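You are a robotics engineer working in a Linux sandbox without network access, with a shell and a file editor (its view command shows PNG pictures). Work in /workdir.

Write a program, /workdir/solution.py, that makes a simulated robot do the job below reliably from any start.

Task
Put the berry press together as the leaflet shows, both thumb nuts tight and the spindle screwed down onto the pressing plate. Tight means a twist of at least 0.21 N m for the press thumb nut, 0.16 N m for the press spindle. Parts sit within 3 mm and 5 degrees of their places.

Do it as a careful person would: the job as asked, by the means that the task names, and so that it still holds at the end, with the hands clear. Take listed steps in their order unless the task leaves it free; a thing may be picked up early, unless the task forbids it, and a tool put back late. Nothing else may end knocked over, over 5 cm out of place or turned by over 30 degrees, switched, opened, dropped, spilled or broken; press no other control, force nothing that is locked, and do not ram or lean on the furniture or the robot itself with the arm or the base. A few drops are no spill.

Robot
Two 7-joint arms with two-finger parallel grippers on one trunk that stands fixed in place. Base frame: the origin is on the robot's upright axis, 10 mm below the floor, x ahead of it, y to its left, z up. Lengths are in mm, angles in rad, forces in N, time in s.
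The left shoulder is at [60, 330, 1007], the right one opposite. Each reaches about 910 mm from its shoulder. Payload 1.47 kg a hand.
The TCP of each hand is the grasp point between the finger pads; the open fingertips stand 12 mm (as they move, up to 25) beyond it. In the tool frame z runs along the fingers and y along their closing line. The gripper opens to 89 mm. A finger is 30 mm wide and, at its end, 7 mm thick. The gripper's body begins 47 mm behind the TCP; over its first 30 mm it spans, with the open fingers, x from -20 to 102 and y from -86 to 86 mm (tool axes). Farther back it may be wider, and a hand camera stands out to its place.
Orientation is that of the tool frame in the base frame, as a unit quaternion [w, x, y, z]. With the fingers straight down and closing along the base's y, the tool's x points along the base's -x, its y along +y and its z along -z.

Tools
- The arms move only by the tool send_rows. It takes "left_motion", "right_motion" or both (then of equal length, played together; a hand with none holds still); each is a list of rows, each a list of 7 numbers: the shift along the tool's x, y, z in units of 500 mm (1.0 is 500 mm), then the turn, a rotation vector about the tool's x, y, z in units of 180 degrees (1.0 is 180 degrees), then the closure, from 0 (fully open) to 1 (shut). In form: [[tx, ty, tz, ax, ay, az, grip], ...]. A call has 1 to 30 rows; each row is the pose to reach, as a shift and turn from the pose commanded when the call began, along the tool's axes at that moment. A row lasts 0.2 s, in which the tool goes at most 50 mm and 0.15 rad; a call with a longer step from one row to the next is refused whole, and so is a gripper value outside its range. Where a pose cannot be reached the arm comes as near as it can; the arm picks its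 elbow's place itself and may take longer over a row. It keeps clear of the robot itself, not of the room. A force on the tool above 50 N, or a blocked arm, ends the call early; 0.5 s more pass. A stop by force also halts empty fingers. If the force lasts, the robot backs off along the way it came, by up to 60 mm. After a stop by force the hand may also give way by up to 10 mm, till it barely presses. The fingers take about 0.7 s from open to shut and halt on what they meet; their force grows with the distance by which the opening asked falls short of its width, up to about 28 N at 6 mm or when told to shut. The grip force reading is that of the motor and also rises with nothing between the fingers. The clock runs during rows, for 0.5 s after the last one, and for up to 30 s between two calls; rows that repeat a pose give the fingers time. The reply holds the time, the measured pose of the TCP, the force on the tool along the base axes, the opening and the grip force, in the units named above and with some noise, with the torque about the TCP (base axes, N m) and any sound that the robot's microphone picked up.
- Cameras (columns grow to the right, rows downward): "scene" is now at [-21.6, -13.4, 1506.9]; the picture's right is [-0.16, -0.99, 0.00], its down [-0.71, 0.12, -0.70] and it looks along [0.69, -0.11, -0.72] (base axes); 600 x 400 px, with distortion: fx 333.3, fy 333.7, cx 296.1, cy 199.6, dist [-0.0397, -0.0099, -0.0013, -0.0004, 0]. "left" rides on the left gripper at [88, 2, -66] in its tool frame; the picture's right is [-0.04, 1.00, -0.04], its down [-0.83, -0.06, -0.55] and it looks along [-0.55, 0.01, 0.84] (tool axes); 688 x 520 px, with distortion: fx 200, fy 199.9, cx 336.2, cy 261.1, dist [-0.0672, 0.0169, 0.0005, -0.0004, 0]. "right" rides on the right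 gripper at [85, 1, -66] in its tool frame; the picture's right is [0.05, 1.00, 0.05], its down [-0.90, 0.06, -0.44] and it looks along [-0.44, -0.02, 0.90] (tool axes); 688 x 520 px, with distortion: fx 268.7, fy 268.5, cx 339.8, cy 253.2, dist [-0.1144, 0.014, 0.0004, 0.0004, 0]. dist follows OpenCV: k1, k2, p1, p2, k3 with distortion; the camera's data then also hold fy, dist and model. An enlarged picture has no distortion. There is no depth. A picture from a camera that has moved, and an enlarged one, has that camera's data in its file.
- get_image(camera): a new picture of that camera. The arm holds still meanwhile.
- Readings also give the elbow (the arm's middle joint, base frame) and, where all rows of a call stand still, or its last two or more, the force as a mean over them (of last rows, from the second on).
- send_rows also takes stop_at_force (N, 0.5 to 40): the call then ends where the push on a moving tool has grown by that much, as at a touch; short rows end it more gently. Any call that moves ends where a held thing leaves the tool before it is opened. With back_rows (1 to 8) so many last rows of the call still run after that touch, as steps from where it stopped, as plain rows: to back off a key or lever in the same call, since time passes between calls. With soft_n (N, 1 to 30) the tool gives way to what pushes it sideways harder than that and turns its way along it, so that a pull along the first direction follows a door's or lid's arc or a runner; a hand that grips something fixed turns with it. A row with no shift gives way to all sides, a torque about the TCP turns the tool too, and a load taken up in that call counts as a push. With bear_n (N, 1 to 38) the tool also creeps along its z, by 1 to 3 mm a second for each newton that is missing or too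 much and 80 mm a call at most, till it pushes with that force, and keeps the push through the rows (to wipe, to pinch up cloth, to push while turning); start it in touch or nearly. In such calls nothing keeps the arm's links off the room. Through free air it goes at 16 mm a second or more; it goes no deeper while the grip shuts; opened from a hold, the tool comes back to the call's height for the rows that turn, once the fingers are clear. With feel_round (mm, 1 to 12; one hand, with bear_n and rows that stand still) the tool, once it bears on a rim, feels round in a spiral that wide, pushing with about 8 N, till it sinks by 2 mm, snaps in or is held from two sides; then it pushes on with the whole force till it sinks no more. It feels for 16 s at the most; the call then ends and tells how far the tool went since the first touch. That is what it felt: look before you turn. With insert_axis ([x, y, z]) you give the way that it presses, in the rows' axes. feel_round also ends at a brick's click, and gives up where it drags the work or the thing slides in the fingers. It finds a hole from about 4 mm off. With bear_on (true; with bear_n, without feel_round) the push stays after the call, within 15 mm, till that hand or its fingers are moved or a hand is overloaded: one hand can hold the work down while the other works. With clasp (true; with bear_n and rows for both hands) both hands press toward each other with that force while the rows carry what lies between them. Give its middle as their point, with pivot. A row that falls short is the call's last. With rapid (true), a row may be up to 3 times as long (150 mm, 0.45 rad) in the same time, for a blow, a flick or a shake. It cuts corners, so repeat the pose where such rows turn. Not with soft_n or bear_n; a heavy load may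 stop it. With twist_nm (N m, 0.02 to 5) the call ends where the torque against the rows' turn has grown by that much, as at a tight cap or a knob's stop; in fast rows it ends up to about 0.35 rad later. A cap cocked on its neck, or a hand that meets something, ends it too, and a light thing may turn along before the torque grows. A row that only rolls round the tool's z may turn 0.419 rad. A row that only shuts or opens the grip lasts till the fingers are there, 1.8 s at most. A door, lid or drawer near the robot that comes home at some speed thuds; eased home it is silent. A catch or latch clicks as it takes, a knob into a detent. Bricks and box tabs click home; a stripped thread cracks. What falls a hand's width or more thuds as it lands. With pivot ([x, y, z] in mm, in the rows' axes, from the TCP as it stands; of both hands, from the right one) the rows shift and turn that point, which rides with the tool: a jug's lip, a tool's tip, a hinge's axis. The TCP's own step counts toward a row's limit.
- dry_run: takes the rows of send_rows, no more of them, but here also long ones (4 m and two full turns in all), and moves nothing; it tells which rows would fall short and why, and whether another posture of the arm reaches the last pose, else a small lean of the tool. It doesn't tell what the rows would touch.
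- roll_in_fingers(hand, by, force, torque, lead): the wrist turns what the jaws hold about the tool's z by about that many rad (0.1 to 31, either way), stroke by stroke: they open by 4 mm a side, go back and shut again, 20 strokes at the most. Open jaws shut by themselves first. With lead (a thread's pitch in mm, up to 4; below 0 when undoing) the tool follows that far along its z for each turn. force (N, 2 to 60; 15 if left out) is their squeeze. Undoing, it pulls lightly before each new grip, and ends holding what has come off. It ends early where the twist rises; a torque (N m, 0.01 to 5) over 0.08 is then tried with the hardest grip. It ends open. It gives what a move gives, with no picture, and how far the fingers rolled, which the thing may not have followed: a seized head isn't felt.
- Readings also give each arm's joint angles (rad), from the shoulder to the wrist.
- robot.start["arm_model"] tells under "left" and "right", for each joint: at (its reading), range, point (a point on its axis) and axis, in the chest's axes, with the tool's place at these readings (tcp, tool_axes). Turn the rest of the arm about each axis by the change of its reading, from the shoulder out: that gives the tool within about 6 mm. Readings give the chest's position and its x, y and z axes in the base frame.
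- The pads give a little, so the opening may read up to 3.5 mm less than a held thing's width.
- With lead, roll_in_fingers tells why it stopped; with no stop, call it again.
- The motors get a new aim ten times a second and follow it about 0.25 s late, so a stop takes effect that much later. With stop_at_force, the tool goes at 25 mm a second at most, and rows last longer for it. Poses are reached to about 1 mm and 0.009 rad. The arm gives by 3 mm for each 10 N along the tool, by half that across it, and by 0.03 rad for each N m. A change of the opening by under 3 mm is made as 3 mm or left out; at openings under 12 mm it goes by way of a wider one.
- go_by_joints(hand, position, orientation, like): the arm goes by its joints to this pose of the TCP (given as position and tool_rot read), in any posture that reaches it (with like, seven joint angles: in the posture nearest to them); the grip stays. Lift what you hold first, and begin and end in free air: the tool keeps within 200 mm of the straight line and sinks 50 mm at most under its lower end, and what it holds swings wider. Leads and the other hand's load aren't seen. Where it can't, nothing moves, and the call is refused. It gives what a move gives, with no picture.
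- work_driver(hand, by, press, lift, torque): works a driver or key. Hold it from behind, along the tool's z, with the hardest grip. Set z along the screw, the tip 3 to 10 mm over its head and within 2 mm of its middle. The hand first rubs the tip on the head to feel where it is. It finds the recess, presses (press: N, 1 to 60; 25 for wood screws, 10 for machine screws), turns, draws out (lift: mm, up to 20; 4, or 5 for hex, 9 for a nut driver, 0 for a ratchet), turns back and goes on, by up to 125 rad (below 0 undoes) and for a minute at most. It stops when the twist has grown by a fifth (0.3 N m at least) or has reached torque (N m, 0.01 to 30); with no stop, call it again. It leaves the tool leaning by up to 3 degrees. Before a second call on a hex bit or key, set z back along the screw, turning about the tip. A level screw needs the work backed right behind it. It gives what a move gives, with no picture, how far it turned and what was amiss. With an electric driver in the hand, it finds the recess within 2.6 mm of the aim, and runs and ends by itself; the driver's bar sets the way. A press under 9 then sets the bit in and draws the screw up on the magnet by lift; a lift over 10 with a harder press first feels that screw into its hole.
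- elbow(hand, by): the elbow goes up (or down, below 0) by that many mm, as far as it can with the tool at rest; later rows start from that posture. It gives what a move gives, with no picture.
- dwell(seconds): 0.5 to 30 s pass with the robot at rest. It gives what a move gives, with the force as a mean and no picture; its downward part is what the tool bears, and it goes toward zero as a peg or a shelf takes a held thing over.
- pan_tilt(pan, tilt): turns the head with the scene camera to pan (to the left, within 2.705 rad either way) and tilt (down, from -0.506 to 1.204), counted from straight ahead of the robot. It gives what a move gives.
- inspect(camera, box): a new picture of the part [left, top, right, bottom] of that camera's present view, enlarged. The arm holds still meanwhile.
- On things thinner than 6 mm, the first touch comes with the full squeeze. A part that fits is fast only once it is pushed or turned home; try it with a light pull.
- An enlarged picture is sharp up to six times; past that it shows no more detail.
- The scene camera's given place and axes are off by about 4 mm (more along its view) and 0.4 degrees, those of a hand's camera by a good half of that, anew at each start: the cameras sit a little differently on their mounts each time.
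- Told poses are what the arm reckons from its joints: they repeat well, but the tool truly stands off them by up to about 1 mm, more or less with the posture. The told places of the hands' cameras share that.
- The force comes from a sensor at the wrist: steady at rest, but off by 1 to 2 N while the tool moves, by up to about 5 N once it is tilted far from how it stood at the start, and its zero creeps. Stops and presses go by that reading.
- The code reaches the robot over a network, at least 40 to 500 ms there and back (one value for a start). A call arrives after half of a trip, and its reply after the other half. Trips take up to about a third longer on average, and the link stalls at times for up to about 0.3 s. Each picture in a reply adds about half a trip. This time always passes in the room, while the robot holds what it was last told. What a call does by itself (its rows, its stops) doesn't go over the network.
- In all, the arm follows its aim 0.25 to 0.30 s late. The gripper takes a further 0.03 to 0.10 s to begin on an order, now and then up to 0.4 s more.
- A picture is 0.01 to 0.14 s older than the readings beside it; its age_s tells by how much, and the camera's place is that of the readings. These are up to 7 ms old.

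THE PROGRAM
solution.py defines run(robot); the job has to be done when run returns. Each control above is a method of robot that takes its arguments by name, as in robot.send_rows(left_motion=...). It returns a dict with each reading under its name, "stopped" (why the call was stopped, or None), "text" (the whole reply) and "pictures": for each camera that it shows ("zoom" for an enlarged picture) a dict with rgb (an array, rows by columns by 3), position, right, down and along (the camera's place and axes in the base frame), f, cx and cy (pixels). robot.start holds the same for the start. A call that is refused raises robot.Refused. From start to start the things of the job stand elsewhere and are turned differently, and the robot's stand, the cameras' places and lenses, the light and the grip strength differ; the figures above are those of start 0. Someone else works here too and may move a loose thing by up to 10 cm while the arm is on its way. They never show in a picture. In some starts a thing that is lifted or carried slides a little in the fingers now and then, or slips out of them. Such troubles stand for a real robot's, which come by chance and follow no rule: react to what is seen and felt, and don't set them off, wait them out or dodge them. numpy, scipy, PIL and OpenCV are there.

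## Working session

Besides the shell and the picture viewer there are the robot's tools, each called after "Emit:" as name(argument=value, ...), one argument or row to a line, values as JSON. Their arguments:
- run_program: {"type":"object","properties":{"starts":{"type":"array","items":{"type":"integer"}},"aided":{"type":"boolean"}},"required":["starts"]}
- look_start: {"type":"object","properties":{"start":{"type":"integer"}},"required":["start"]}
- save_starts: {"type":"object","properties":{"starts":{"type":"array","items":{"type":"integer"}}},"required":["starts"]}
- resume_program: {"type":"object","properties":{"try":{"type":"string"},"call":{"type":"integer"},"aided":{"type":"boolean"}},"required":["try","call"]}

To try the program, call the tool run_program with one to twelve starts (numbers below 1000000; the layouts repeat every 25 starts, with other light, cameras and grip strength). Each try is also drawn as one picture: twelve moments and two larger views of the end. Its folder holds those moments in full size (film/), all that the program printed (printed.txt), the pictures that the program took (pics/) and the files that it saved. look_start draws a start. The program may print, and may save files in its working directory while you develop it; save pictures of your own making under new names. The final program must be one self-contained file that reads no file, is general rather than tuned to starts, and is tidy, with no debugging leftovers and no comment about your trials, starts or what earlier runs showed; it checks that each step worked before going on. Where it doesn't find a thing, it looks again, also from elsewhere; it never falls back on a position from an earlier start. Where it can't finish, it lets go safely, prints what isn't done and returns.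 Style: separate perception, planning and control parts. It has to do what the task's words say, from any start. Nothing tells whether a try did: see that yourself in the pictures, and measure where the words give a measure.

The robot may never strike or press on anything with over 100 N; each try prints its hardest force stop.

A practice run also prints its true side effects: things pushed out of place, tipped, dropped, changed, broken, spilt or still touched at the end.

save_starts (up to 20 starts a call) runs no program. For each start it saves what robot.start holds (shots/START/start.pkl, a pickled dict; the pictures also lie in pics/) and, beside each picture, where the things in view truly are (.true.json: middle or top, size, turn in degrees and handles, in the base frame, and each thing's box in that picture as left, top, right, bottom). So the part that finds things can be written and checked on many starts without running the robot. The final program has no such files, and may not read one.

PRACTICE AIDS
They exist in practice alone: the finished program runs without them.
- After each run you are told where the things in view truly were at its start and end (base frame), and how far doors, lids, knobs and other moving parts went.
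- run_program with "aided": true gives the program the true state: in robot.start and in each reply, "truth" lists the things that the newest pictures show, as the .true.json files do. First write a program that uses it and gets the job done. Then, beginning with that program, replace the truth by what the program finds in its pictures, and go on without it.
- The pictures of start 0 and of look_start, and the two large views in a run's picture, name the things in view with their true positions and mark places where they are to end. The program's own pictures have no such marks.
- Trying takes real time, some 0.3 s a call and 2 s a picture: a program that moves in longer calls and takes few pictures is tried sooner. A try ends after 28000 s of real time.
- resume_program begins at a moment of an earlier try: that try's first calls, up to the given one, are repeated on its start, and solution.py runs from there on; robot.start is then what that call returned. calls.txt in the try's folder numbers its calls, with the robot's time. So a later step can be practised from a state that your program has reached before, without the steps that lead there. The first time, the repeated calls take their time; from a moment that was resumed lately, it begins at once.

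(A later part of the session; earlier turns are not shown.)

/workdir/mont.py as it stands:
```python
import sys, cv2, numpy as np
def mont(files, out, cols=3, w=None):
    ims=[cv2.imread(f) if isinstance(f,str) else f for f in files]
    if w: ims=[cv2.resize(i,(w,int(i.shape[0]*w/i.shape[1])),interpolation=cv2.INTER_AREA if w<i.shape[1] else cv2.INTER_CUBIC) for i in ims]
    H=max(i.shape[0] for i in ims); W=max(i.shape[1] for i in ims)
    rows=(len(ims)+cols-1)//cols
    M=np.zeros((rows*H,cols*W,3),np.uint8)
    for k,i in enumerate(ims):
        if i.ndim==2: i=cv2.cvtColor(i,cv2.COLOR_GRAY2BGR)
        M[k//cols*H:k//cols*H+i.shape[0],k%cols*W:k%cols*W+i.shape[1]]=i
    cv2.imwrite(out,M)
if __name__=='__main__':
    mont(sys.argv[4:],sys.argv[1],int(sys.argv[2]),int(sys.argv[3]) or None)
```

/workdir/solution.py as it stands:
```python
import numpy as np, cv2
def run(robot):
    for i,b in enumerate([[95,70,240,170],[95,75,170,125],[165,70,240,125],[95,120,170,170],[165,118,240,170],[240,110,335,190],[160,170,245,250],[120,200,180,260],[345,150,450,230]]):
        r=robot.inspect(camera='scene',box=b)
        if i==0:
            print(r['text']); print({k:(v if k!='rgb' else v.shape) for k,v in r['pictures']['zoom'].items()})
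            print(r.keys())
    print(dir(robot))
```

View /workdir/v/a.png

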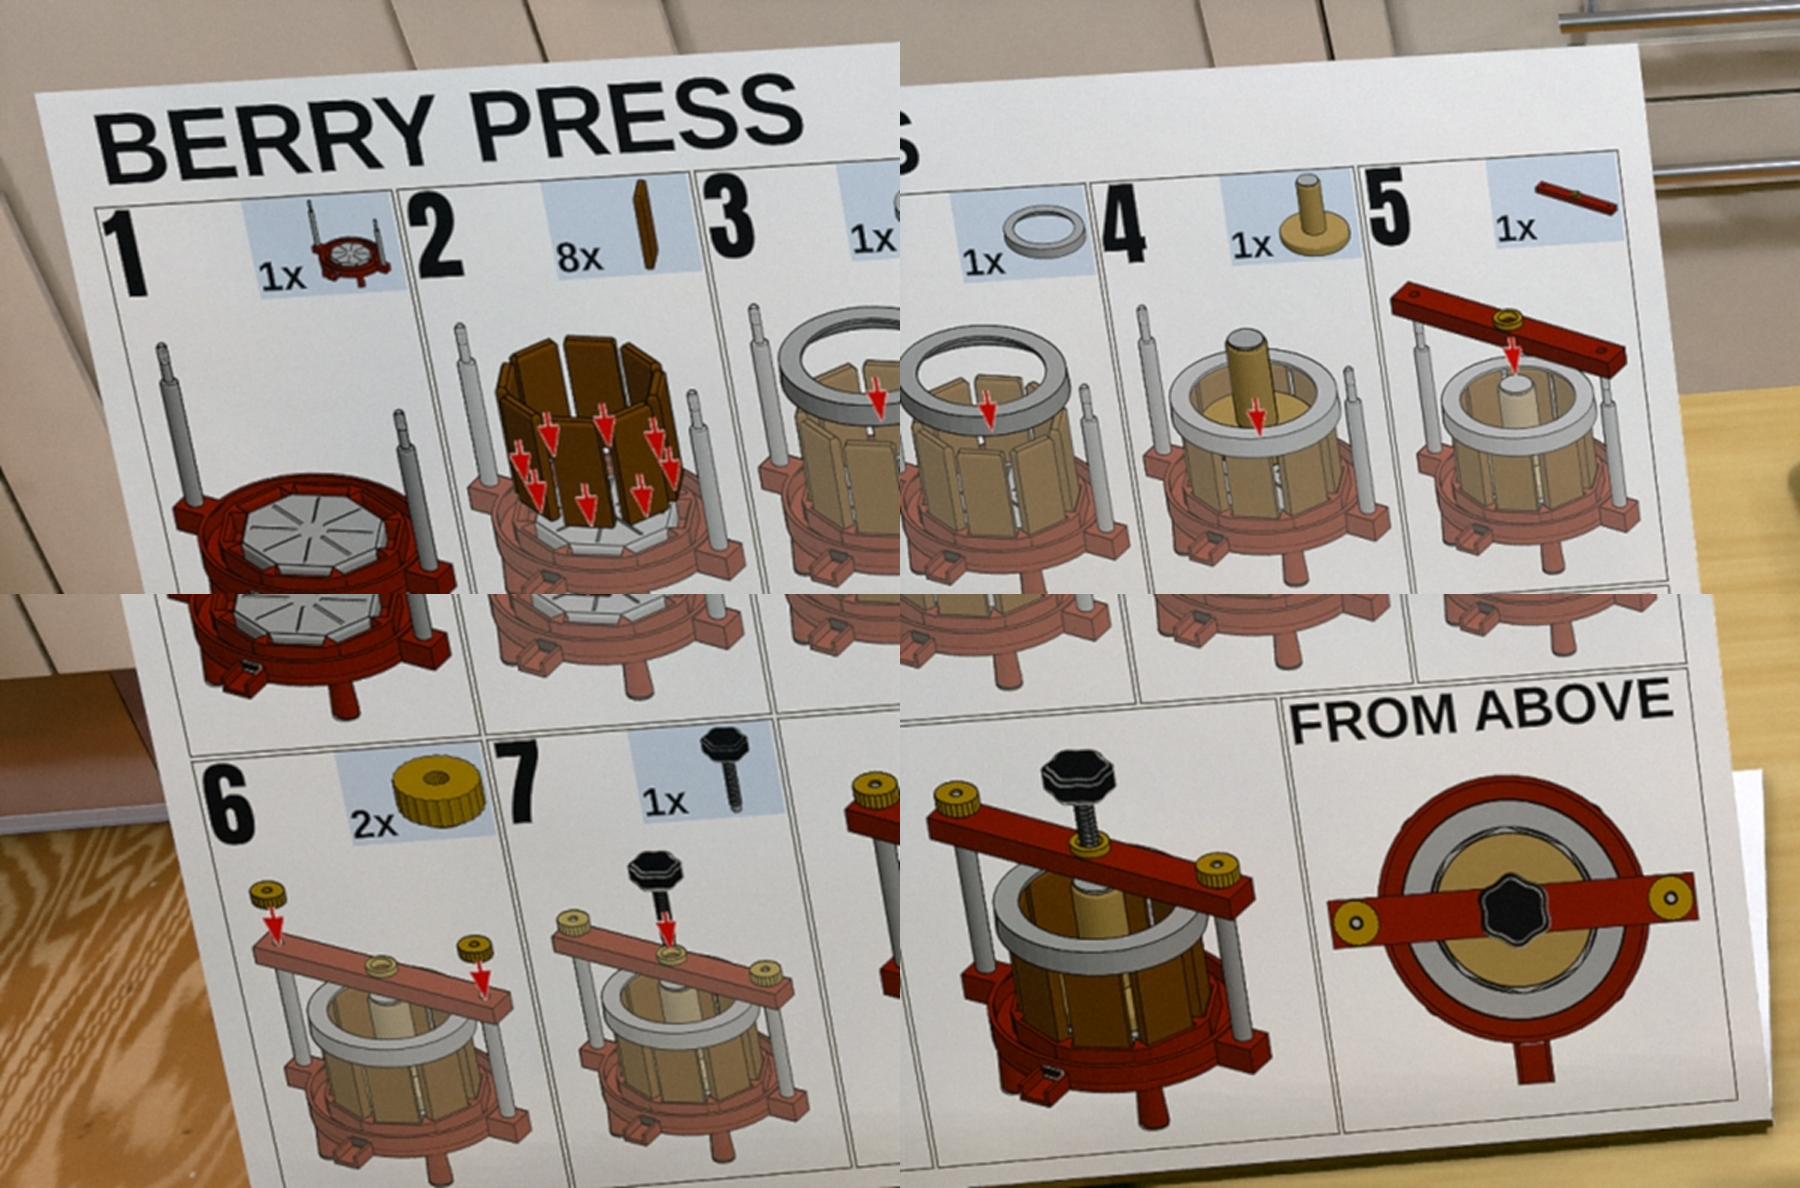

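View /workdir/v/b.png

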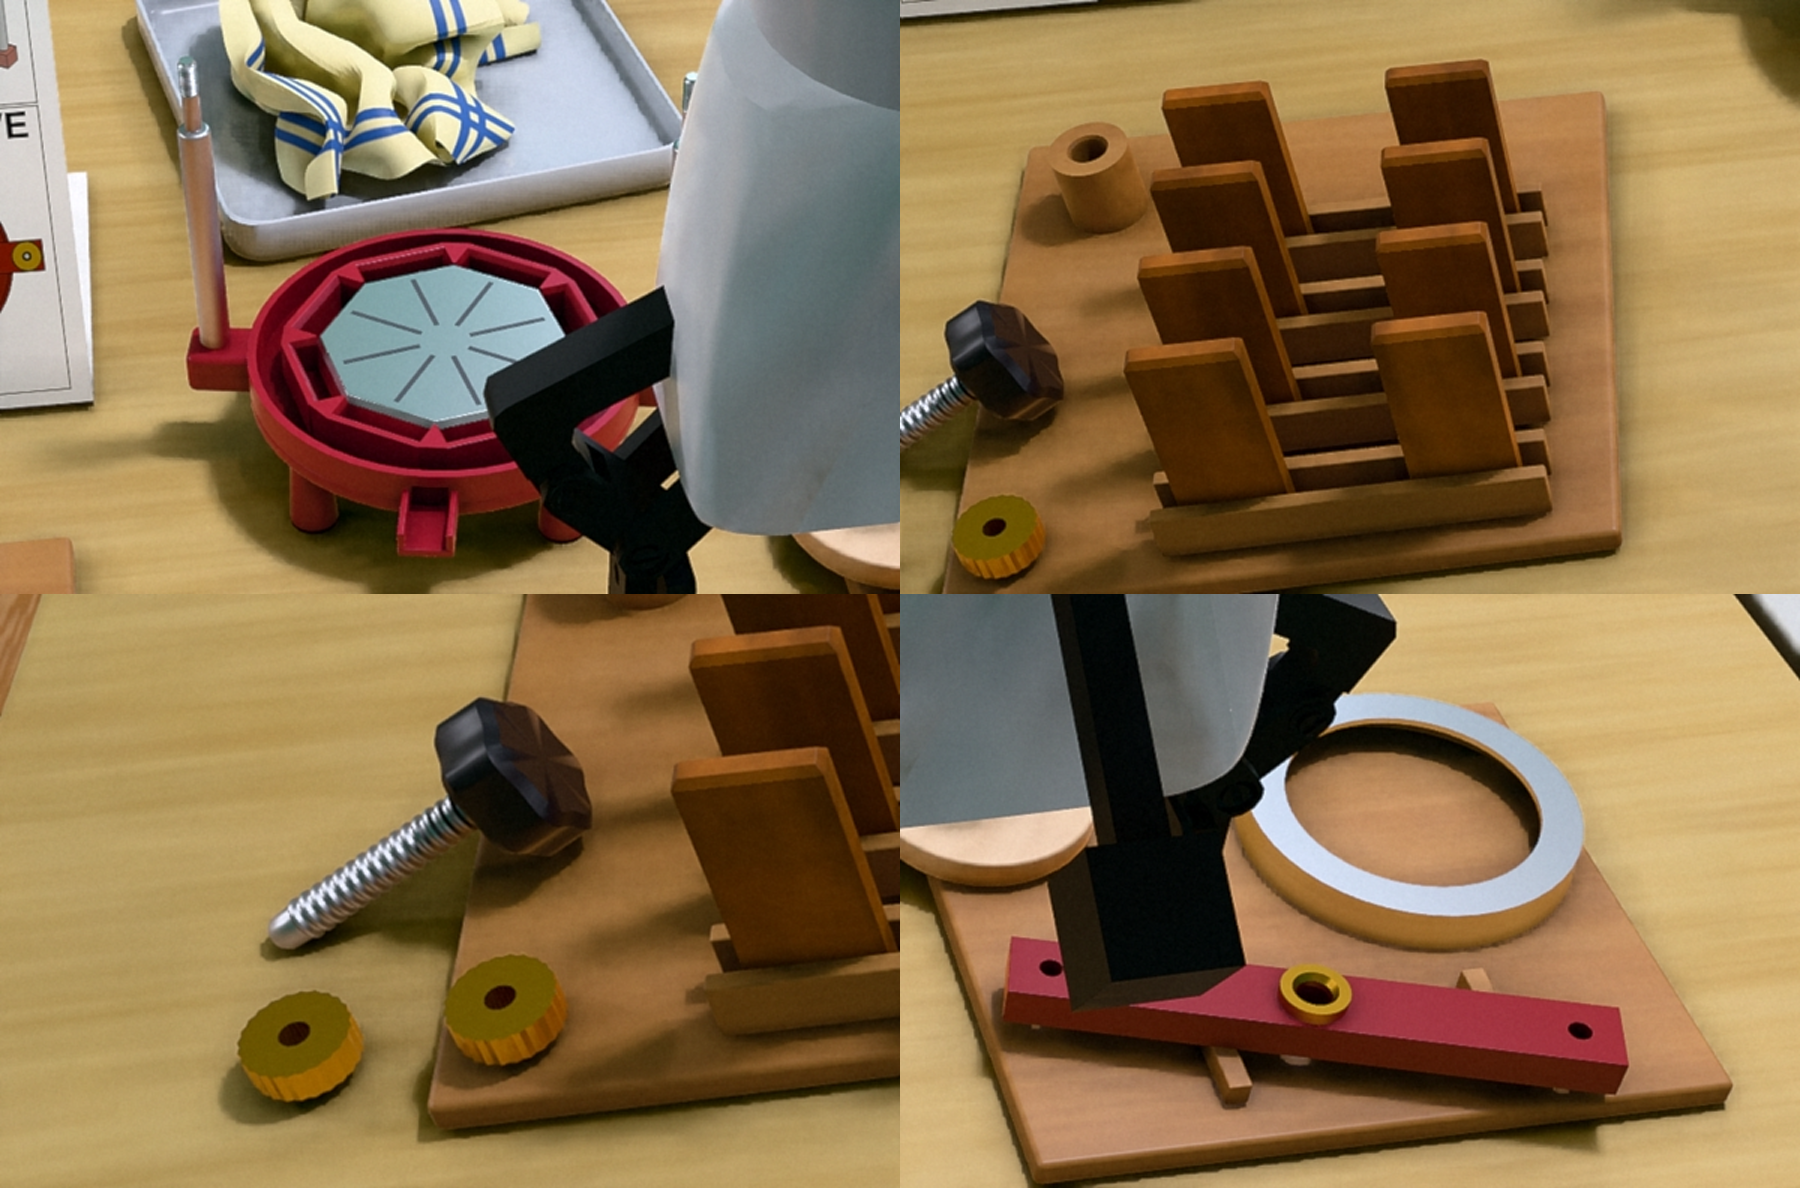

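```bash
cd /workdir
mkdir -p dev; cat > dev/base0.py <<'E'
import numpy as np, cv2, time, pickle
from scipy.spatial.transform import Rotation as Rot

def quat_to_R(q): return Rot.from_quat([q[1],q[2],q[3],q[0]]).as_matrix()
def R_to_quat(R):
    x,y,z,w=Rot.from_matrix(R).as_quat(); return [float(w),float(x),float(y),float(z)]
def Rz(a): return Rot.from_rotvec([0,0,a]).as_matrix()
def Ry(a): return Rot.from_rotvec([0,a,0]).as_matrix()
def Rx(a): return Rot.from_rotvec([a,0,0]).as_matrix()
DOWN=np.diag([-1.,1,-1])
def down(yaw=0,tilt=0): return Rz(yaw)@Ry(-tilt)@DOWN
D=np.radians
class Bot:
    def __init__(s,robot):
        s.r=robot; s.st=dict(robot.start); s.grip={h:float(np.clip(1-s.st[h+'_finger_gap']/89,0,1)) if s.st[h+'_gripper_force']<5 else 1.0 for h in('left','right')}; s.truth=robot.start.get('truth')
    def upd(s,r):
        s.st.update(r)
        if r.get('truth'): s.truth=r['truth']
        return r
    def pose(s,h): return np.array(s.st[h+'_position'],float),quat_to_R(s.st[h+'_tool_rot'])
    def show(s,h,tag=''):
        st=s.st
        print(tag,'t',st['time'],'p',st[h+'_position'],'F',st[h+'_wrist_force'],'T',st[h+'_torque'],'gap',st[h+'_finger_gap'],'gf',st[h+'_gripper_force'],'stop',st['stopped'])
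    def move(s,h,p=None,R=None,gap=None,step=40,astep=0.13,hold=0,**kw):
        if gap is not None: s.grip[h]=float(np.clip(1-gap/89,0,1))
        p0,R0=s.pose(h)
        p=p0 if p is None else np.array(p,float); R=R0 if R is None else R
        while True:
            p0,R0=s.pose(h)
            d=R0.T@(p-p0); w=Rot.from_matrix(R0.T@R).as_rotvec()
            n=max(1,int(np.ceil(max(np.linalg.norm(d)/step,np.linalg.norm(w)/astep))))
            rows=[[*(d*k/n/500),*(w*k/n/np.pi),s.grip[h]] for k in range(1,n+1)]
            rows=(rows+[rows[-1]]*hold)[:30]
            r=s.upd(s.r.send_rows(**{h+'_motion':[[float(x) for x in q] for q in rows]},**kw))
            if n<=30 or r['stopped']: return r
    def rel(s,h,d,**kw): return s.move(h,s.pose(h)[0]+np.array(d,float),**kw)
    def jaws(s,h,gap,n=1,**kw):
        s.grip[h]=float(np.clip(1-gap/89,0,1))
        return s.upd(s.r.send_rows(**{h+'_motion':[[0,0,0,0,0,0,s.grip[h]]]*n},**kw))
    def things(s,name):
        t=s.truth['things'] if isinstance(s.truth,dict) else s.truth
        return [x for x in t if x['name']==name]
E
cat > dev/t1.py <<'E'
def run(robot):
    import os,sys
    print(os.getcwd(),os.cpu_count(),sys.version,os.path.exists('/workdir/dev'))
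    b=Bot(robot)
    pan=b.things('press pan')[0]; print(pan)
    c=np.array(pan['centre']); yaw=D(pan['yaw'])
    r=b.move('right',[600,-150,1050],down(0,D(20))); print(r['text']); print(r.keys(), r['pictures'].keys())
    print(robot.dry_run(right_motion=[[-0.6,0,0,0,0,0,0]])['text'])
    print(robot.dry_run(right_motion=[[0,0,0,0,0,-0.3,0],[0,0,0,0,0,-0.6,0],[0,0,0,0,0,-0.9,0]])['text'])
    r=b.move('right',[740,-130,930],down(0,D(20))); b.show('right')
    robot.get_image(camera='right')
    robot.inspect(camera='right',box=[200,80,500,330])
    robot.get_image(camera='scene')
    post=c+np.array([np.cos(yaw),np.sin(yaw),0])*103; post[2]=860
    R=down(D(5),D(60))
    b.move('right',[700,-230,1000],R); b.show('right')
    b.move('right',post-R[:,2]*70,R,gap=50); b.show('right')
    b.move('right',post-R[:,2]*10,R,stop_at_force=8); b.show('right')
    b.jaws('right',0); b.show('right')
    robot.inspect(camera='scene',box=[240,60,420,200])
    for k in range(4):
        b.rel('right',[-25,0,0],stop_at_force=25); b.show('right')
    robot.inspect(camera='scene',box=[240,80,420,220])
    for k in range(5):
        b.rel('right',[0,0,3],stop_at_force=25); b.show('right')
    robot.inspect(camera='scene',box=[240,80,420,220])
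    b.rel('right',[0,0,-15],stop_at_force=25); b.show('right')
    b.jaws('right',50); b.rel('right',-R[:,2]*80)
E
cat dev/base0.py dev/t1.py > solution.py
```

```text
(no output)
```

Emit:
run_program(
  starts=[0],
  aided=true,
)

```text
start 0: the program ran to its end; ended at 35 s after 26 calls; force stops 0; side effects: none; picture: runs/003_start0/film.png
truly, at the start (base frame, mm): press pan middle [842.0, -128.0, 850.0], turned -103.0 degrees; basket stave middle [590.0, 188.0, 811.0], turned 89.0 degrees; basket stave middle [588.0, 104.0, 811.0], turned 89.0 degrees; basket stave middle [634.0, 187.0, 811.0], turned 89.0 degrees; basket stave middle [632.0, 103.0, 811.0], turned 89.0 degrees; basket stave middle [679.0, 186.0, 811.0], turned -91.0 degrees; basket stave middle [677.0, 102.0, 811.0], turned -91.0 degrees; basket stave middle [724.0, 185.0, 811.0], turned -91.0 degrees; basket stave middle [722.0, 101.0, 811.0], turned -91.0 degrees; basket hoop middle [715.0, -503.0, 772.0], turned -91.0 degrees; pressing plate middle [759.0, -320.0, 813.0], turned 143.0 degrees; press beam middle [599.0, -409.0, 785.0], turned -109.0 degrees; press thumb nut middle [591.0, 275.0, 770.0], turned -139.0 degrees; press thumb nut middle [597.0, 335.0, 758.0], turned -88.0 degrees; press spindle middle [656.0, 309.0, 772.0], turned 106.0 degrees
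truly, at the end (base frame, mm): press pan middle [808.0, -146.0, 850.0], turned -135.0 degrees; basket stave middle [590.0, 188.0, 811.0], turned 89.0 degrees; basket stave middle [588.0, 104.0, 811.0], turned 89.0 degrees; basket stave middle [634.0, 187.0, 811.0], turned 89.0 degrees; basket stave middle [632.0, 103.0, 811.0], turned 89.0 degrees; basket stave middle [679.0, 186.0, 811.0], turned -91.0 degrees; basket stave middle [677.0, 102.0, 811.0], turned -91.0 degrees; basket stave middle [724.0, 185.0, 811.0], turned -91.0 degrees; basket stave middle [722.0, 101.0, 811.0], turned -91.0 degrees; basket hoop middle [715.0, -503.0, 772.0], turned -91.0 degrees; pressing plate middle [759.0, -320.0, 813.0], turned 143.0 degrees; press beam middle [599.0, -409.0, 785.0], turned -109.0 degrees; press thumb nut middle [591.0, 275.0, 770.0], turned -139.0 degrees; press thumb nut middle [597.0, 335.0, 758.0], turned -88.0 degrees; press spindle middle [656.0, 309.0, 772.0], turned 106.0 degrees; hoop board middle [675.0, -434.0, 762.0], turned -91.0 degrees
[1.0, 0.0001, -0.0001], [-0.0001, 1.0, 0.0], [0.0001, 0.0, 1.0]]
head pan, tilt: [-0.164, 0.801]
dict_keys(['stopped', 'text', 'time', 'left_position', 'left_tool_rot', 'left_wrist_force', 'left_torque', 'left_finger_gap', 'left_gripper_force', 'left_joint angles', 'left_elbow', 'right_position', 'right_tool_rot', 'right_wrist_force', 'right_torque', 'right_finger_gap', 'right_gripper_force', 'right_joint angles', 'right_elbow', "right joints allow a turn about the tool's z of", 'chest position', 'chest axes', 'head pan, tilt', 'truth', 'pictures']) dict_keys([])
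right hand would fall short: row 1 (row 1: the arm is stretched; short by 129.0 mm and 0.0 rad; no clear posture reaches the last pose from here)
right hand would fall short: row 2, 3 (row 2: joint 7 at its end (1 is at the shoulder); short by 2.0 mm and 0.873 rad; another posture of the arm reaches the last pose)
 t 5.5 p [739.5, -128.8, 931.7] F [-0.1, 0.0, 0.2] T [-0.01, -0.02, 0.0] gap 88.8 gf 0.1 stop None
 t 9.7 p [700.5, -230.5, 998.9] F [0.4, 0.6, 0.0] T [-0.04, 0.03, -0.06] gap 88.8 gf 0.1 stop None
 t 11.1 p [758.2, -233.2, 895.3] F [0.6, 0.3, 0.0] T [-0.02, 0.04, -0.01] gap 49.9 gf 0.1 stop None
 t 14.3 p [810.2, -228.9, 864.0] F [0.4, 0.3, 0.1] T [-0.03, 0.04, -0.03] gap 49.9 gf 0.0 stop None
 t 15.8 p [810.8, -234.7, 864.9] F [0.3, -3.6, 1.3] T [-0.13, 0.04, -0.19] gap 13.9 gf 27.7 stop None
 t 17.9 p [786.5, -233.8, 864.2] F [3.1, -2.5, -0.1] T [-0.02, 0.05, -0.12] gap 13.7 gf 27.7 stop None
 t 19.8 p [761.8, -231.4, 863.8] F [6.2, -0.1, 0.0] T [-0.02, 0.04, -0.09] gap 13.9 gf 27.1 stop None
 t 21.6 p [736.4, -228.6, 863.6] F [4.5, 1.8, -0.1] T [-0.09, 0.12, -0.02] gap 13.7 gf 27.9 stop None
 t 23.5 p [711.6, -227.9, 863.3] F [6.0, 1.9, 0.2] T [-0.03, 0.16, -0.03] gap 13.2 gf 28.0 stop None
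 t 24.9 p [711.6, -227.9, 863.5] F [6.9, 2.3, -3.2] T [-0.03, 0.2, -0.04] gap 13.2 gf 27.2 stop None
 t 25.9 p [709.7, -227.6, 863.9] F [3.4, 2.6, -5.9] T [-0.07, 0.34, -0.06] gap 13.2 gf 27.6 stop None
 t 27.0 p [708.4, -227.3, 864.8] F [2.4, 2.8, -8.1] T [-0.06, 0.35, 0.08] gap 13.2 gf 28.1 stop None
 t 28.7 p [708.4, -231.3, 877.4] F [-0.4, 0.6, 0.2] T [-0.03, 0.01, -0.02] gap 0.0 gf 22.7 stop stopped in row 1 (right hand): the held thing left the tool; the commanded pose is now the measured one
 t 29.8 p [708.5, -231.8, 880.0] F [0.4, 0.6, -0.1] T [-0.05, 0.02, -0.07] gap 0.0 gf 22.4 stop None
 t 31.6 p [708.4, -232.0, 864.1] F [0.7, 0.3, -0.1] T [-0.02, 0.05, -0.02] gap 0.0 gf 22.5 stop None
```

```bash
cd /workdir; head -c 2500 runs/003_start0/printed.txt; ls runs/003_start0/pics; cat runs/003_start0/calls.txt | cut -c1-150 | head -12; python3 mont.py v/a.png 2 900 runs/003_start0/pics/00{5,6}*.png runs/003_start0/pics/01*.png
```

```text
/workdir/runs/003_start0 2 3.13.15 (main, Aug  5 2026, 12:25:43) [GCC 15.3.0] True
{'name': 'press pan', 'centre': [842.0, -128.0, 850.0], 'size': [234.0, 206.0, 201.0], 'yaw': -103.0, 'tilt': 0, 'foot_top_z': [750.0, 951.0]}
time: 2.2
left_position: [454.3, 663.7, 1079.4]
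left_tool_rot: [0.0, 0.001, 1.0, 0.002]
left_wrist_force: [0.0, 0.0, 0.0]
left_torque: [0.0, -0.01, -0.01]
left_finger_gap: 88.8
left_gripper_force: 0.1
left_joint angles: [-0.466, 0.136, -0.258, 1.56, 0.031, 1.447, 2.414]
left_elbow: [133.9, 382.2, 1290.1]
right_position: [600.7, -150.9, 1049.4]
right_tool_rot: [0.172, 0.0, 0.985, 0.0]
right_wrist_force: [0.3, 0.2, 0.1]
right_torque: [-0.04, 0.03, -0.02]
right_finger_gap: 88.8
right_gripper_force: 0.1
right_joint angles: [0.956, 0.072, -0.616, 1.845, -0.094, 0.915, -2.749]
right_elbow: [122.0, -295.1, 1296.1]
right joints allow a turn about the tool's z of: [6.283, -0.175]
chest position: [0.2, 0.1, 1007.1]
chest axes: [[1.0, 0.0001, -0.0001], [-0.0001, 1.0, 0.0], [0.0001, 0.0, 1.0]]
head pan, tilt: [-0.164, 0.801]
dict_keys(['stopped', 'text', 'time', 'left_position', 'left_tool_rot', 'left_wrist_force', 'left_torque', 'left_finger_gap', 'left_gripper_force', 'left_joint angles', 'left_elbow', 'right_position', 'right_tool_rot', 'right_wrist_force', 'right_torque', 'right_finger_gap', 'right_gripper_force', 'right_joint angles', 'right_elbow', "right joints allow a turn about the tool's z of", 'chest position', 'chest axes', 'head pan, tilt', 'truth', 'pictures']) dict_keys([])
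right hand would fall short: row 1 (row 1: the arm is stretched; short by 129.0 mm and 0.0 rad; no clear posture reaches the last pose from here)
right hand would fall short: row 2, 3 (row 2: joint 7 at its end (1 is at the shoulder); short by 2.0 mm and 0.873 rad; another posture of the arm reaches the last pose)
 t 5.5 p [739.5, -128.8, 931.7] F [-0.1, 0.0, 0.2] T [-0.01, -0.02, 0.0] gap 88.8 gf 0.1 stop None
 t 9.7 p [700.5, -230.5, 998.9] F [0.4, 0.6, 0.0] T [-0.04, 0.03, -0.06] gap 88.8 gf 0.1 stop None
 t 11.1 p [758.2, -233.2, 895.3] F [0.6, 0.3, 0.0] T [-0.02, 0.04, -0.01] gap 49.9 gf 0.1 stop None
 t 14.3 p [810.2, -228.9, 864.0] F [0.4, 0.3, 0.1] T [-0.03, 0.04, -0.03] gap 49.9 gf 0.0 stop None
 t 15.8 p [810.8, -234.7, 864.9] F [0.3, -3.6, 1.3] T [-0.13, 0.04, -0.19] gap 13.9 gf 27.7 stop None
 t 17.9 p [786.5, -233.8, 864.2] F [3.1, -2.5, -0.1] T [-0.02, 0.05, -0.12] gap 13.7 gf 27.7 stop None
 t 19.8 p [761.8, -231.4, 863.8] F [6.2, -0.1, 0.0] T [-0000_left.json
000_left.png
000_right.json
000_right.png
000_scene.json
000_scene.png
006_right.json
006_right.png
007_zoom.json
007_zoom.png
008_scene.json
008_scene.png
014_zoom.json
014_zoom.png
020_zoom.json
020_zoom.png
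027_zoom.json
027_zoom.png
1 2.2 s send_rows
2 2.5 s dry_run
3 2.8 s dry_run
4 5.5 s send_rows
5 5.8 s get_image
6 6.2 s inspect
7 6.6 s get_image
8 9.7 s send_rows
9 11.1 s send_rows
10 14.3 s send_rows
11 15.8 s send_rows
12 16.0 s inspect[ WARN:0@0.006] global loadsave.cpp:275 findDecoder imread_('runs/003_start0/pics/005*.png'): can't open/read file: check file path/integrity
Traceback (most recent call last):
  File "/workdir/mont.py", line 13, in <module>
    mont(sys.argv[4:],sys.argv[1],int(sys.argv[2]),int(sys.argv[3]) or None)
    ~~~~^^^^^^^^^^^^^^^^^^^^^^^^^^^^^^^^^^^^^^^^^^^^^^^^^^^^^^^^^^^^^^^^^^^^
  File "/workdir/mont.py", line 4, in mont
    if w: ims=[cv2.resize(i,(w,int(i.shape[0]*w/i.shape[1])),interpolation=cv2.INTER_AREA if w<i.shape[1] else cv2.INTER_CUBIC) for i in ims]
                                   ^^^^^^^
AttributeError: 'NoneType' object has no attribute 'shape'
```

View /workdir/v/a.png

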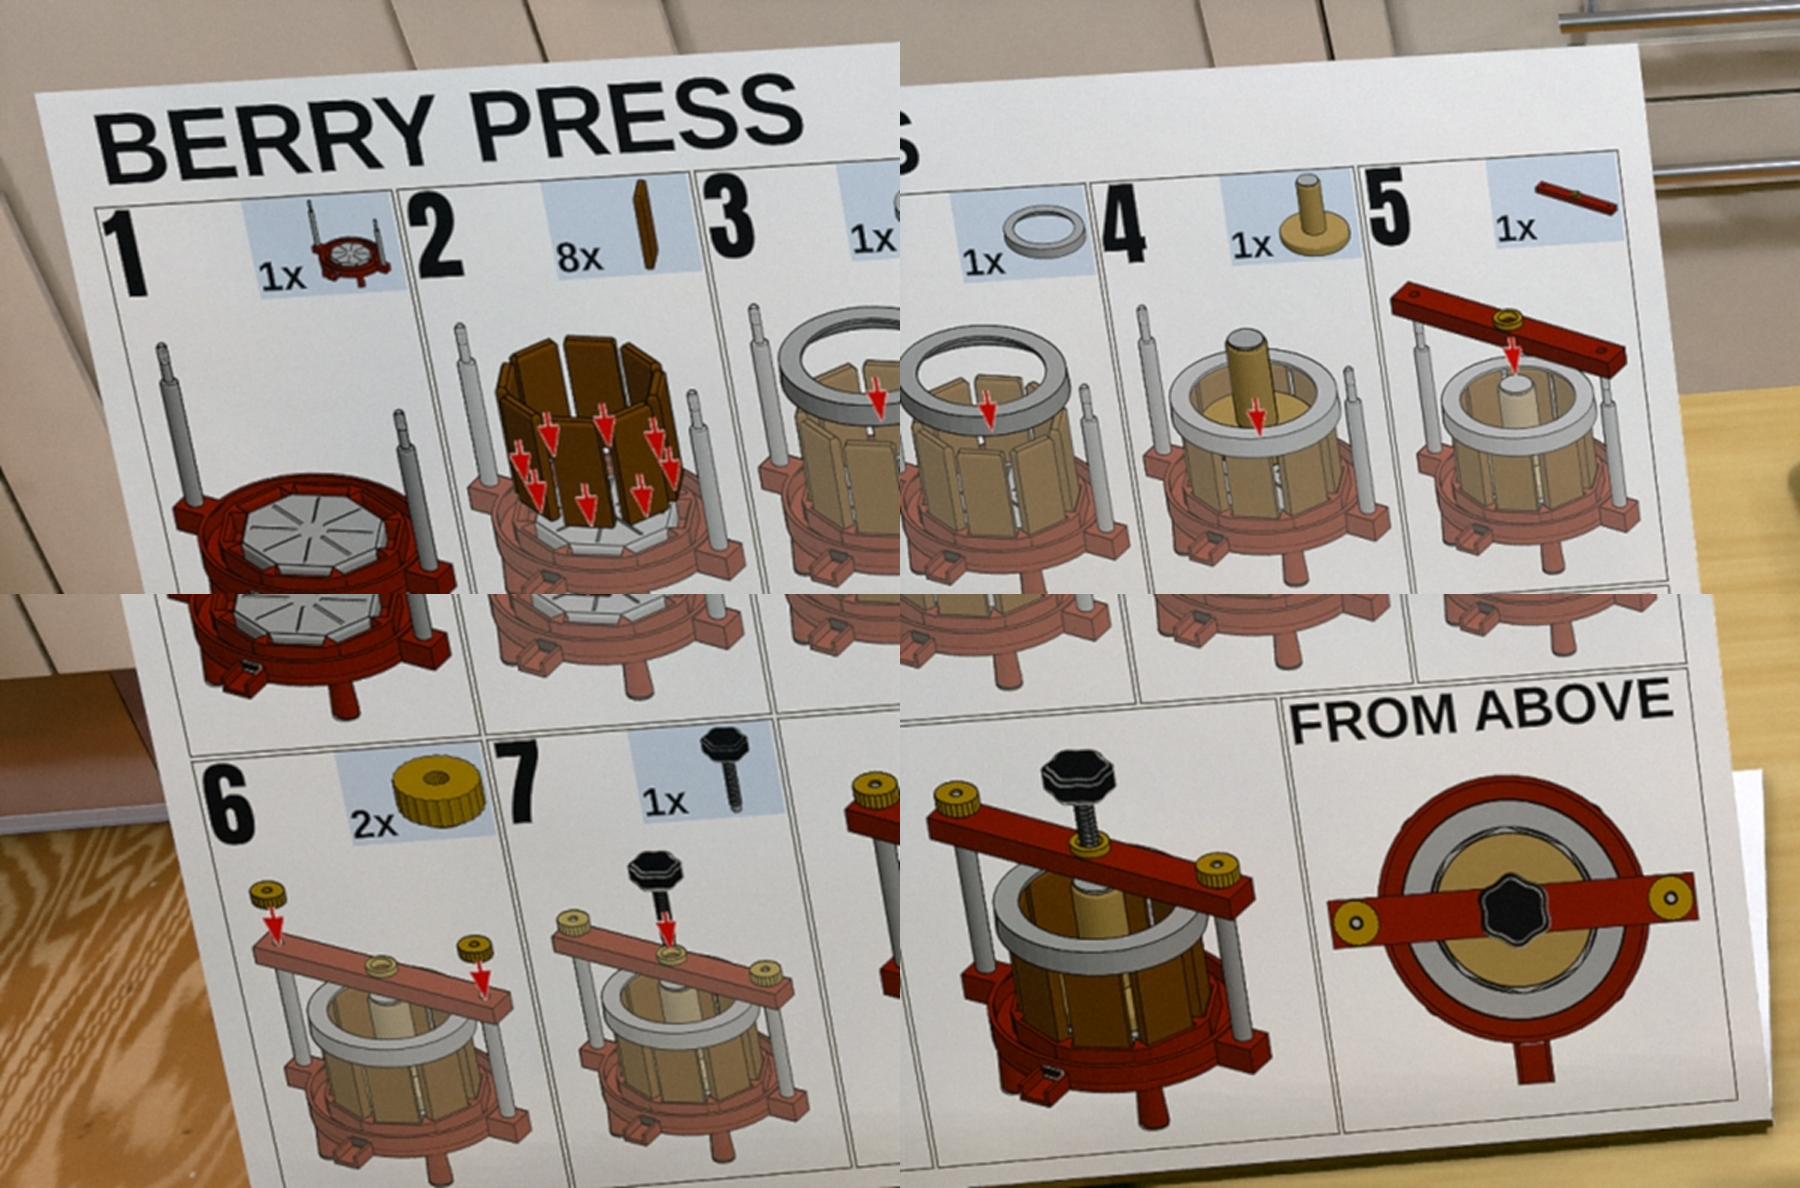

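View /workdir/runs/003_start0/film.png

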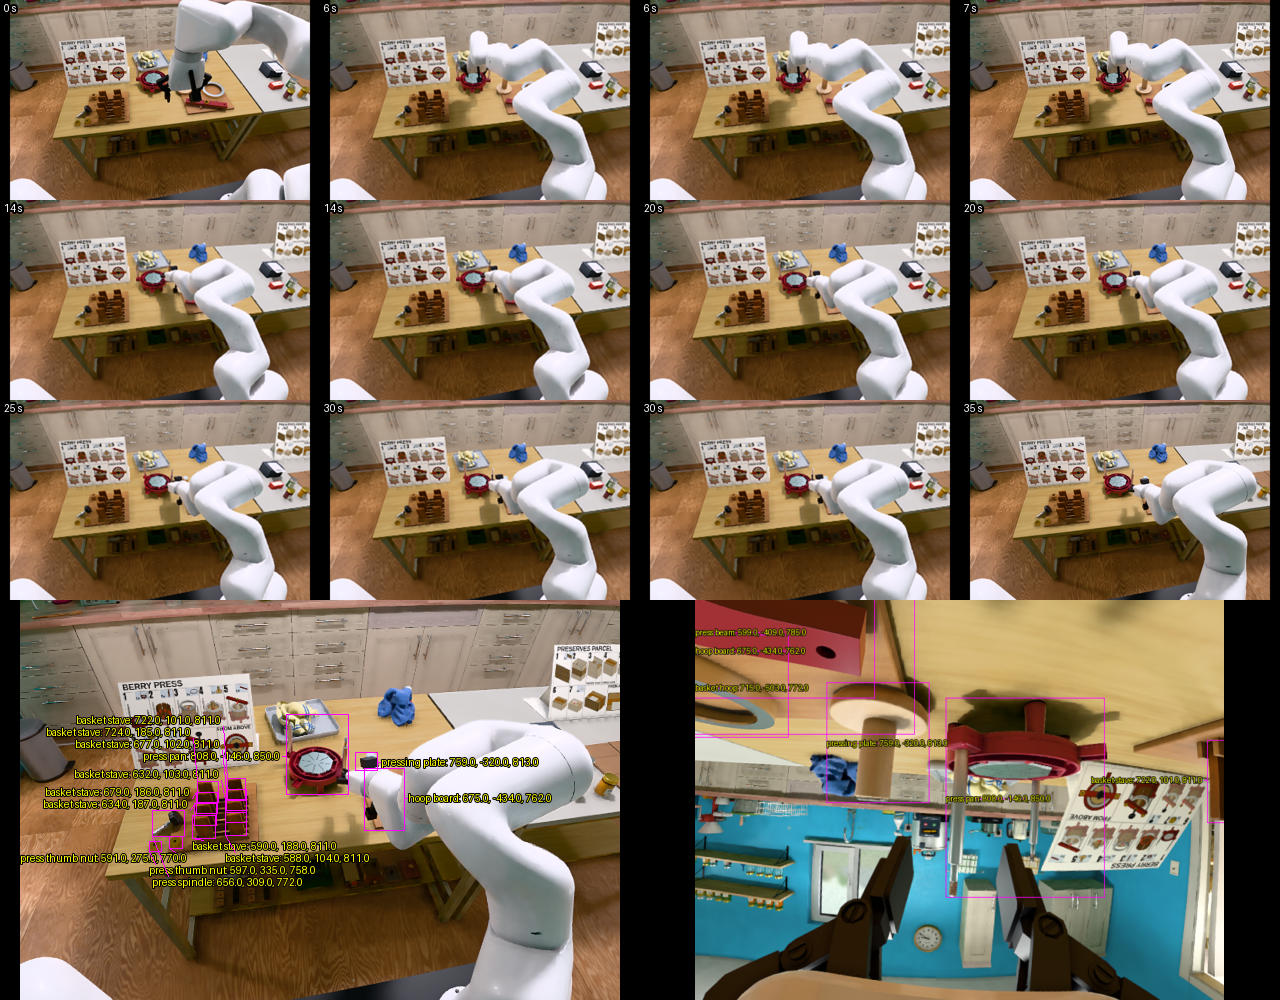

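```bash
cd /workdir; python3 mont.py v/a.png 2 0 runs/003_start0/pics/00{6,7}*.png runs/003_start0/pics/0{14,20}*.png
```

```text
(no output)
```

View /workdir/v/a.png

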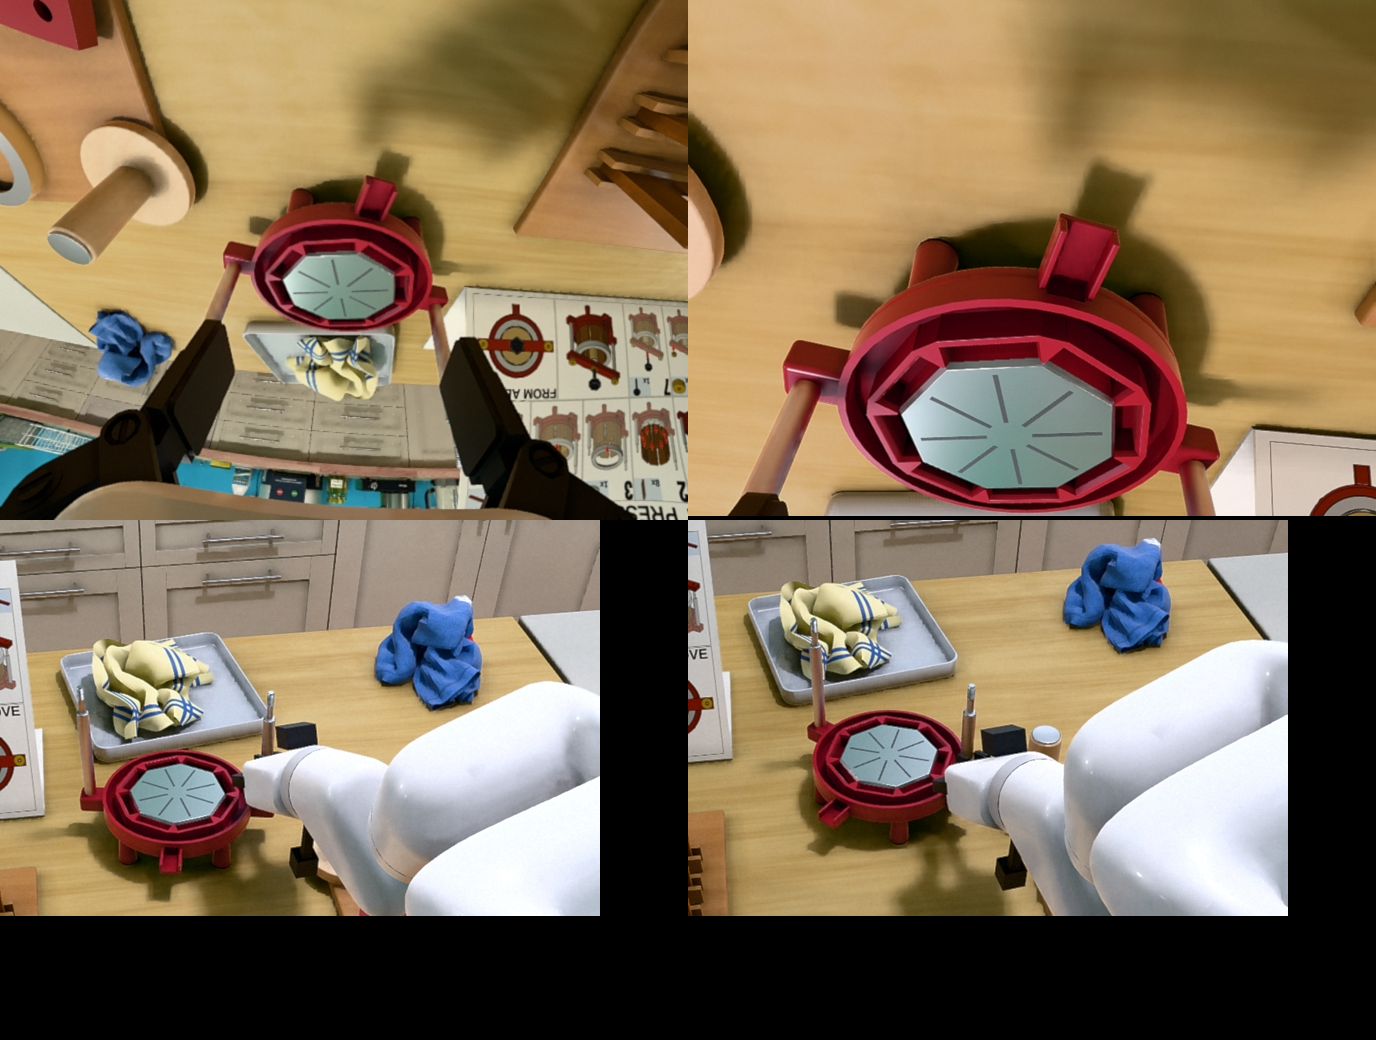

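```bash
cd /workdir; df -h . | tail -1; cat > dev/base0.py <<'E'
import numpy as np, cv2, time, pickle
from scipy.spatial.transform import Rotation as Rot

def quat_to_R(q): return Rot.from_quat([q[1],q[2],q[3],q[0]]).as_matrix()
def Rz(a): return Rot.from_rotvec([0,0,a]).as_matrix()
def Ry(a): return Rot.from_rotvec([0,a,0]).as_matrix()
def Rx(a): return Rot.from_rotvec([a,0,0]).as_matrix()
DOWN=np.diag([1.,-1,-1])
def tool(yaw=0,tilt=0): return Rz(yaw)@Ry(-tilt)@DOWN
D=np.radians
SH={'left':np.array([60,330,1007.]),'right':np.array([60,-330,1007.])}
def wrap(a): return (a+np.pi)%(2*np.pi)-np.pi
def hv(a): return np.array([np.cos(a),np.sin(a),0.])
UP=np.array([0,0,1.])
def split(h,p,R):
    z=R[:,2]; ax=np.cross(-UP,z); s=np.linalg.norm(ax)
    sw=ax/s*np.arctan2(s,-z[2]) if s>1e-9 else np.zeros(3)
    x=Rot.from_rotvec(-sw).apply(R[:,0])
    hd=np.arctan2(*(p-SH[h])[1::-1])
    return sw,hd+wrap(np.arctan2(x[1],x[0])-hd)
def stretch(h,p,R):
    d=p-247*R[:,2]-SH[h]; a=d@R[:,2]
    return np.hypot(a,np.sqrt(d@d-a*a)-76)
class Bot:
    def __init__(s,robot):
        s.r=robot; s.st=dict(robot.start); s.n=0; s.truth=robot.start.get('truth')
        if 'left_position' not in s.st: s.upd(robot.dwell(seconds=0.5))
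        s.grip={h:float(np.clip(1-s.st[h+'_finger_gap']/89,0,1)) if s.st[h+'_gripper_force']<5 else 1.0 for h in('left','right')}
        s.lens={}
        for c,p in robot.start['pictures'].items():
            if c!='zoom': s.setlens(c,p)
    def setlens(s,c,p):
        Rc=np.array([p['right'],p['down'],p['along']]).T; pc=p['position']
        if c!='scene':
            t,R=s.pose(c); Rc=R.T@Rc; pc=R.T@(pc-t)
        s.lens[c]=(pc,Rc,p)
    def upd(s,r):
        s.st.update(r)
        if r.get('truth'): s.truth=r['truth']
        for c,p in r['pictures'].items():
            s.n+=1
        return r
    def pose(s,h): return np.array(s.st[h+'_position'],float),quat_to_R(s.st[h+'_tool_rot'])
    def show(s,h,tag=''):
        st=s.st
        print(tag,'t',st['time'],'p',st[h+'_position'],'F',st[h+'_wrist_force'],'T',st[h+'_torque'],'gap',st[h+'_finger_gap'],'gf',st[h+'_gripper_force'],'j7',st[h+'_joint angles'][6],'stop',st['stopped'] and st['stopped'][:110])
    def move(s,h,p=None,R=None,gap=None,step=40,astep=0.13,hold=0,**kw):
        if gap is not None: s.grip[h]=float(np.clip(1-gap/89,0,1))
        p0,R0=s.pose(h)
        p=p0 if p is None else np.array(p,float); R=R0 if R is None else R
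        while True:
            p0,R0=s.pose(h)
            s0,y0=split(h,p0,R0); s1,y1=split(h,p,R)
            d=R0.T@(p-p0)
            n=max(1,int(np.ceil(max(np.linalg.norm(d)/step,(np.linalg.norm(s1-s0)+abs(y1-y0))/astep))))
            rows=[]
            for k in range(1,min(n,22)+1):
                u=k/n; Rk=Rot.from_rotvec(s0+(s1-s0)*u).as_matrix()@tool(y0+(y1-y0)*u)
                rows.append([*(d*u/500),*(Rot.from_matrix(R0.T@Rk).as_rotvec()/np.pi),s.grip[h]])
            rows=(rows+[rows[-1]]*hold)[:30]
            r=s.upd(s.r.send_rows(**{h+'_motion':[[float(x) for x in q] for q in rows]},**kw))
            if n<=22 or r['stopped']: return r
    def rel(s,h,d,**kw): return s.move(h,s.pose(h)[0]+np.array(d,float),**kw)
    def jaws(s,h,gap,n=1,**kw):
        s.grip[h]=float(np.clip(1-gap/89,0,1))
        return s.upd(s.r.send_rows(**{h+'_motion':[[0,0,0,0,0,0,s.grip[h]]]*n},**kw))
    def things(s,name):
        t=s.truth['things'] if isinstance(s.truth,dict) else s.truth
        return [x for x in t if x['name']==name]
    def save(s,tag,c,p):
        pickle.dump(dict(cam=c,pic=p,truth=s.truth,pose={h:s.pose(h) for h in SH}),open(f'{s.n:03d}_{tag}_{c}.pkl','wb'))
        cv2.imwrite(f'{s.n:03d}_{tag}_{c}.jpg',p['rgb'][...,::-1])
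    def pic(s,c,tag='v'):
        p=s.upd(s.r.get_image(camera=c))['pictures'][c]; s.setlens(c,p); s.save(tag,c,p); return p
    def zoom(s,c,P,rad,tag='z'):
        if c not in s.lens: s.pic(c)
        pc,Rc,p=s.lens[c]
        if c!='scene':
            t,R=s.pose(c); Rc=R@Rc; pc=t+R@pc
        q=Rc.T@(np.array(P,float)-pc); x=q[:2]/q[2]; r2=x@x; k=p.get('dist',np.zeros(5))
        u,v=x*(1+k[0]*r2+k[1]*r2*r2)*p['f']+[p['cx'],p['cy']]
        H,W=p['rgb'].shape[:2]; hh=min(H/2,max(H/12,rad*p['f']/q[2])); hw=hh*W/H
        u=np.clip(u,hw,W-hw); v=np.clip(v,hh,H-hh)
        z=s.upd(s.r.inspect(camera=c,box=[int(u-hw),int(v-hh),int(u+hw),int(v+hh)]))['pictures']['zoom']; s.save(tag,c,z); return z
    def view(s,h,P,yaw,tilt,dist):
        if h not in s.lens: s.pic(h)
        pc,Rc,_=s.lens[h]; R=tool(yaw,tilt)
        d=np.array([-np.sin(D(15)),0,np.cos(D(15))])
        p=np.array(P,float)-R@(pc+d*dist)
        if stretch(h,p,R)>640: print('far',stretch(h,p,R))
        s.move(h,p,R)
E
cat > dev/t2.py <<'E'
def run(robot):
    b=Bot(robot)
    T0=b.truth
    pan=b.things('press pan')[0]
    c=np.array(pan['centre']); fw=D(pan['yaw']+90); tz=pan['foot_top_z'][0]
    c=c+hv(fw)*15.5; c[2]=tz
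    b.move('right',[560,-200,1050],tool(0,0)); b.show('right')
    b.move('left',[500,400,1050],tool(0,0)); b.show('left')
    sp=c-hv(fw)*105+UP*48
    R=tool(fw,D(35))
    b.move('right',sp-R[:,2]*90,R,gap=50); b.show('right')
    b.pic('right','spout')
    b.move('right',sp-R[:,2]*17,R,stop_at_force=6); b.show('right')
    b.pic('right','spout')
    b.jaws('right',0); b.show('right')
    b.pic('right','spout')
    p0=b.pose('right')[0]
    goal=np.array([580,-90,tz])
    R1=tool(D(-5),D(35)); p1=goal+Rz(D(-5)-fw)@(p0-c)
    for u in (.25,.5,.75,1):
        b.move('right',p0+(p1-p0)*u,tool(fw+(D(-5)-fw)*u,D(35)),step=10); b.show('right')
    b.pic('right','spout')
    b.jaws('right',60); b.rel('right',-R1[:,2]*60); b.rel('right',UP*170,gap=89)
    P=goal+UP*65
    for yaw,tilt,dist in [(0,15,290),(0,50,300),(0,-15,330),(100,-10,320),(-80,-10,320)]:
        b.view('right',P,D(yaw),D(tilt),dist); b.show('right'); b.zoom('right',P,130,'pan')
    b.move('right',[380,-200,1000],tool(0,D(50)))
    b.move('right',[330,-180,830],tool(D(20),D(85))); b.show('right'); b.zoom('right',goal+UP*100,130,'side')
    b.zoom('right',goal+UP*180+[-9,-103,0],30,'post')
    b.zoom('right',goal+UP*50+[-100,9,0],50,'side')
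    b.move('right',[380,-300,1000],tool(0,D(50)))
    for P,rad,tag in [([599,-409,790],120,'beam'),([715,-503,775],100,'hoop'),([759,-320,810],90,'plate')]:
        for yaw,tilt,dist in [(0,25,270),(0,65,330)]:
            b.view('right',P,D(yaw),D(tilt),dist); b.zoom('right',P,rad,tag)
    b.move('right',[400,-520,1050],tool(0,0))
    b.pic('scene'); b.zoom('scene',goal+UP*90,140,'pan')
    print(b.things('press pan'))
    P=goal+UP*65
    for yaw,tilt,dist in [(-40,15,300),(-40,45,300)]:
        b.view('left',P,D(yaw),D(tilt),dist); b.show('left'); b.zoom('left',P,130,'pan')
    for P,rad,tag in [([655,145,840],120,'rack'),([650,300,770],110,'small')]:
        for yaw,tilt,dist in [(0,15,270),(0,50,300),(90,0,280)]:
            b.view('left',P,D(yaw),D(tilt),dist); b.zoom('left',P,rad,tag)
    b.move('left',[500,300,1000],tool(0,0)); b.show('left')
E
cat dev/base0.py dev/t2.py > solution.py
```

```text
/dev/vda        252G  1.4G   80G   2% /
```

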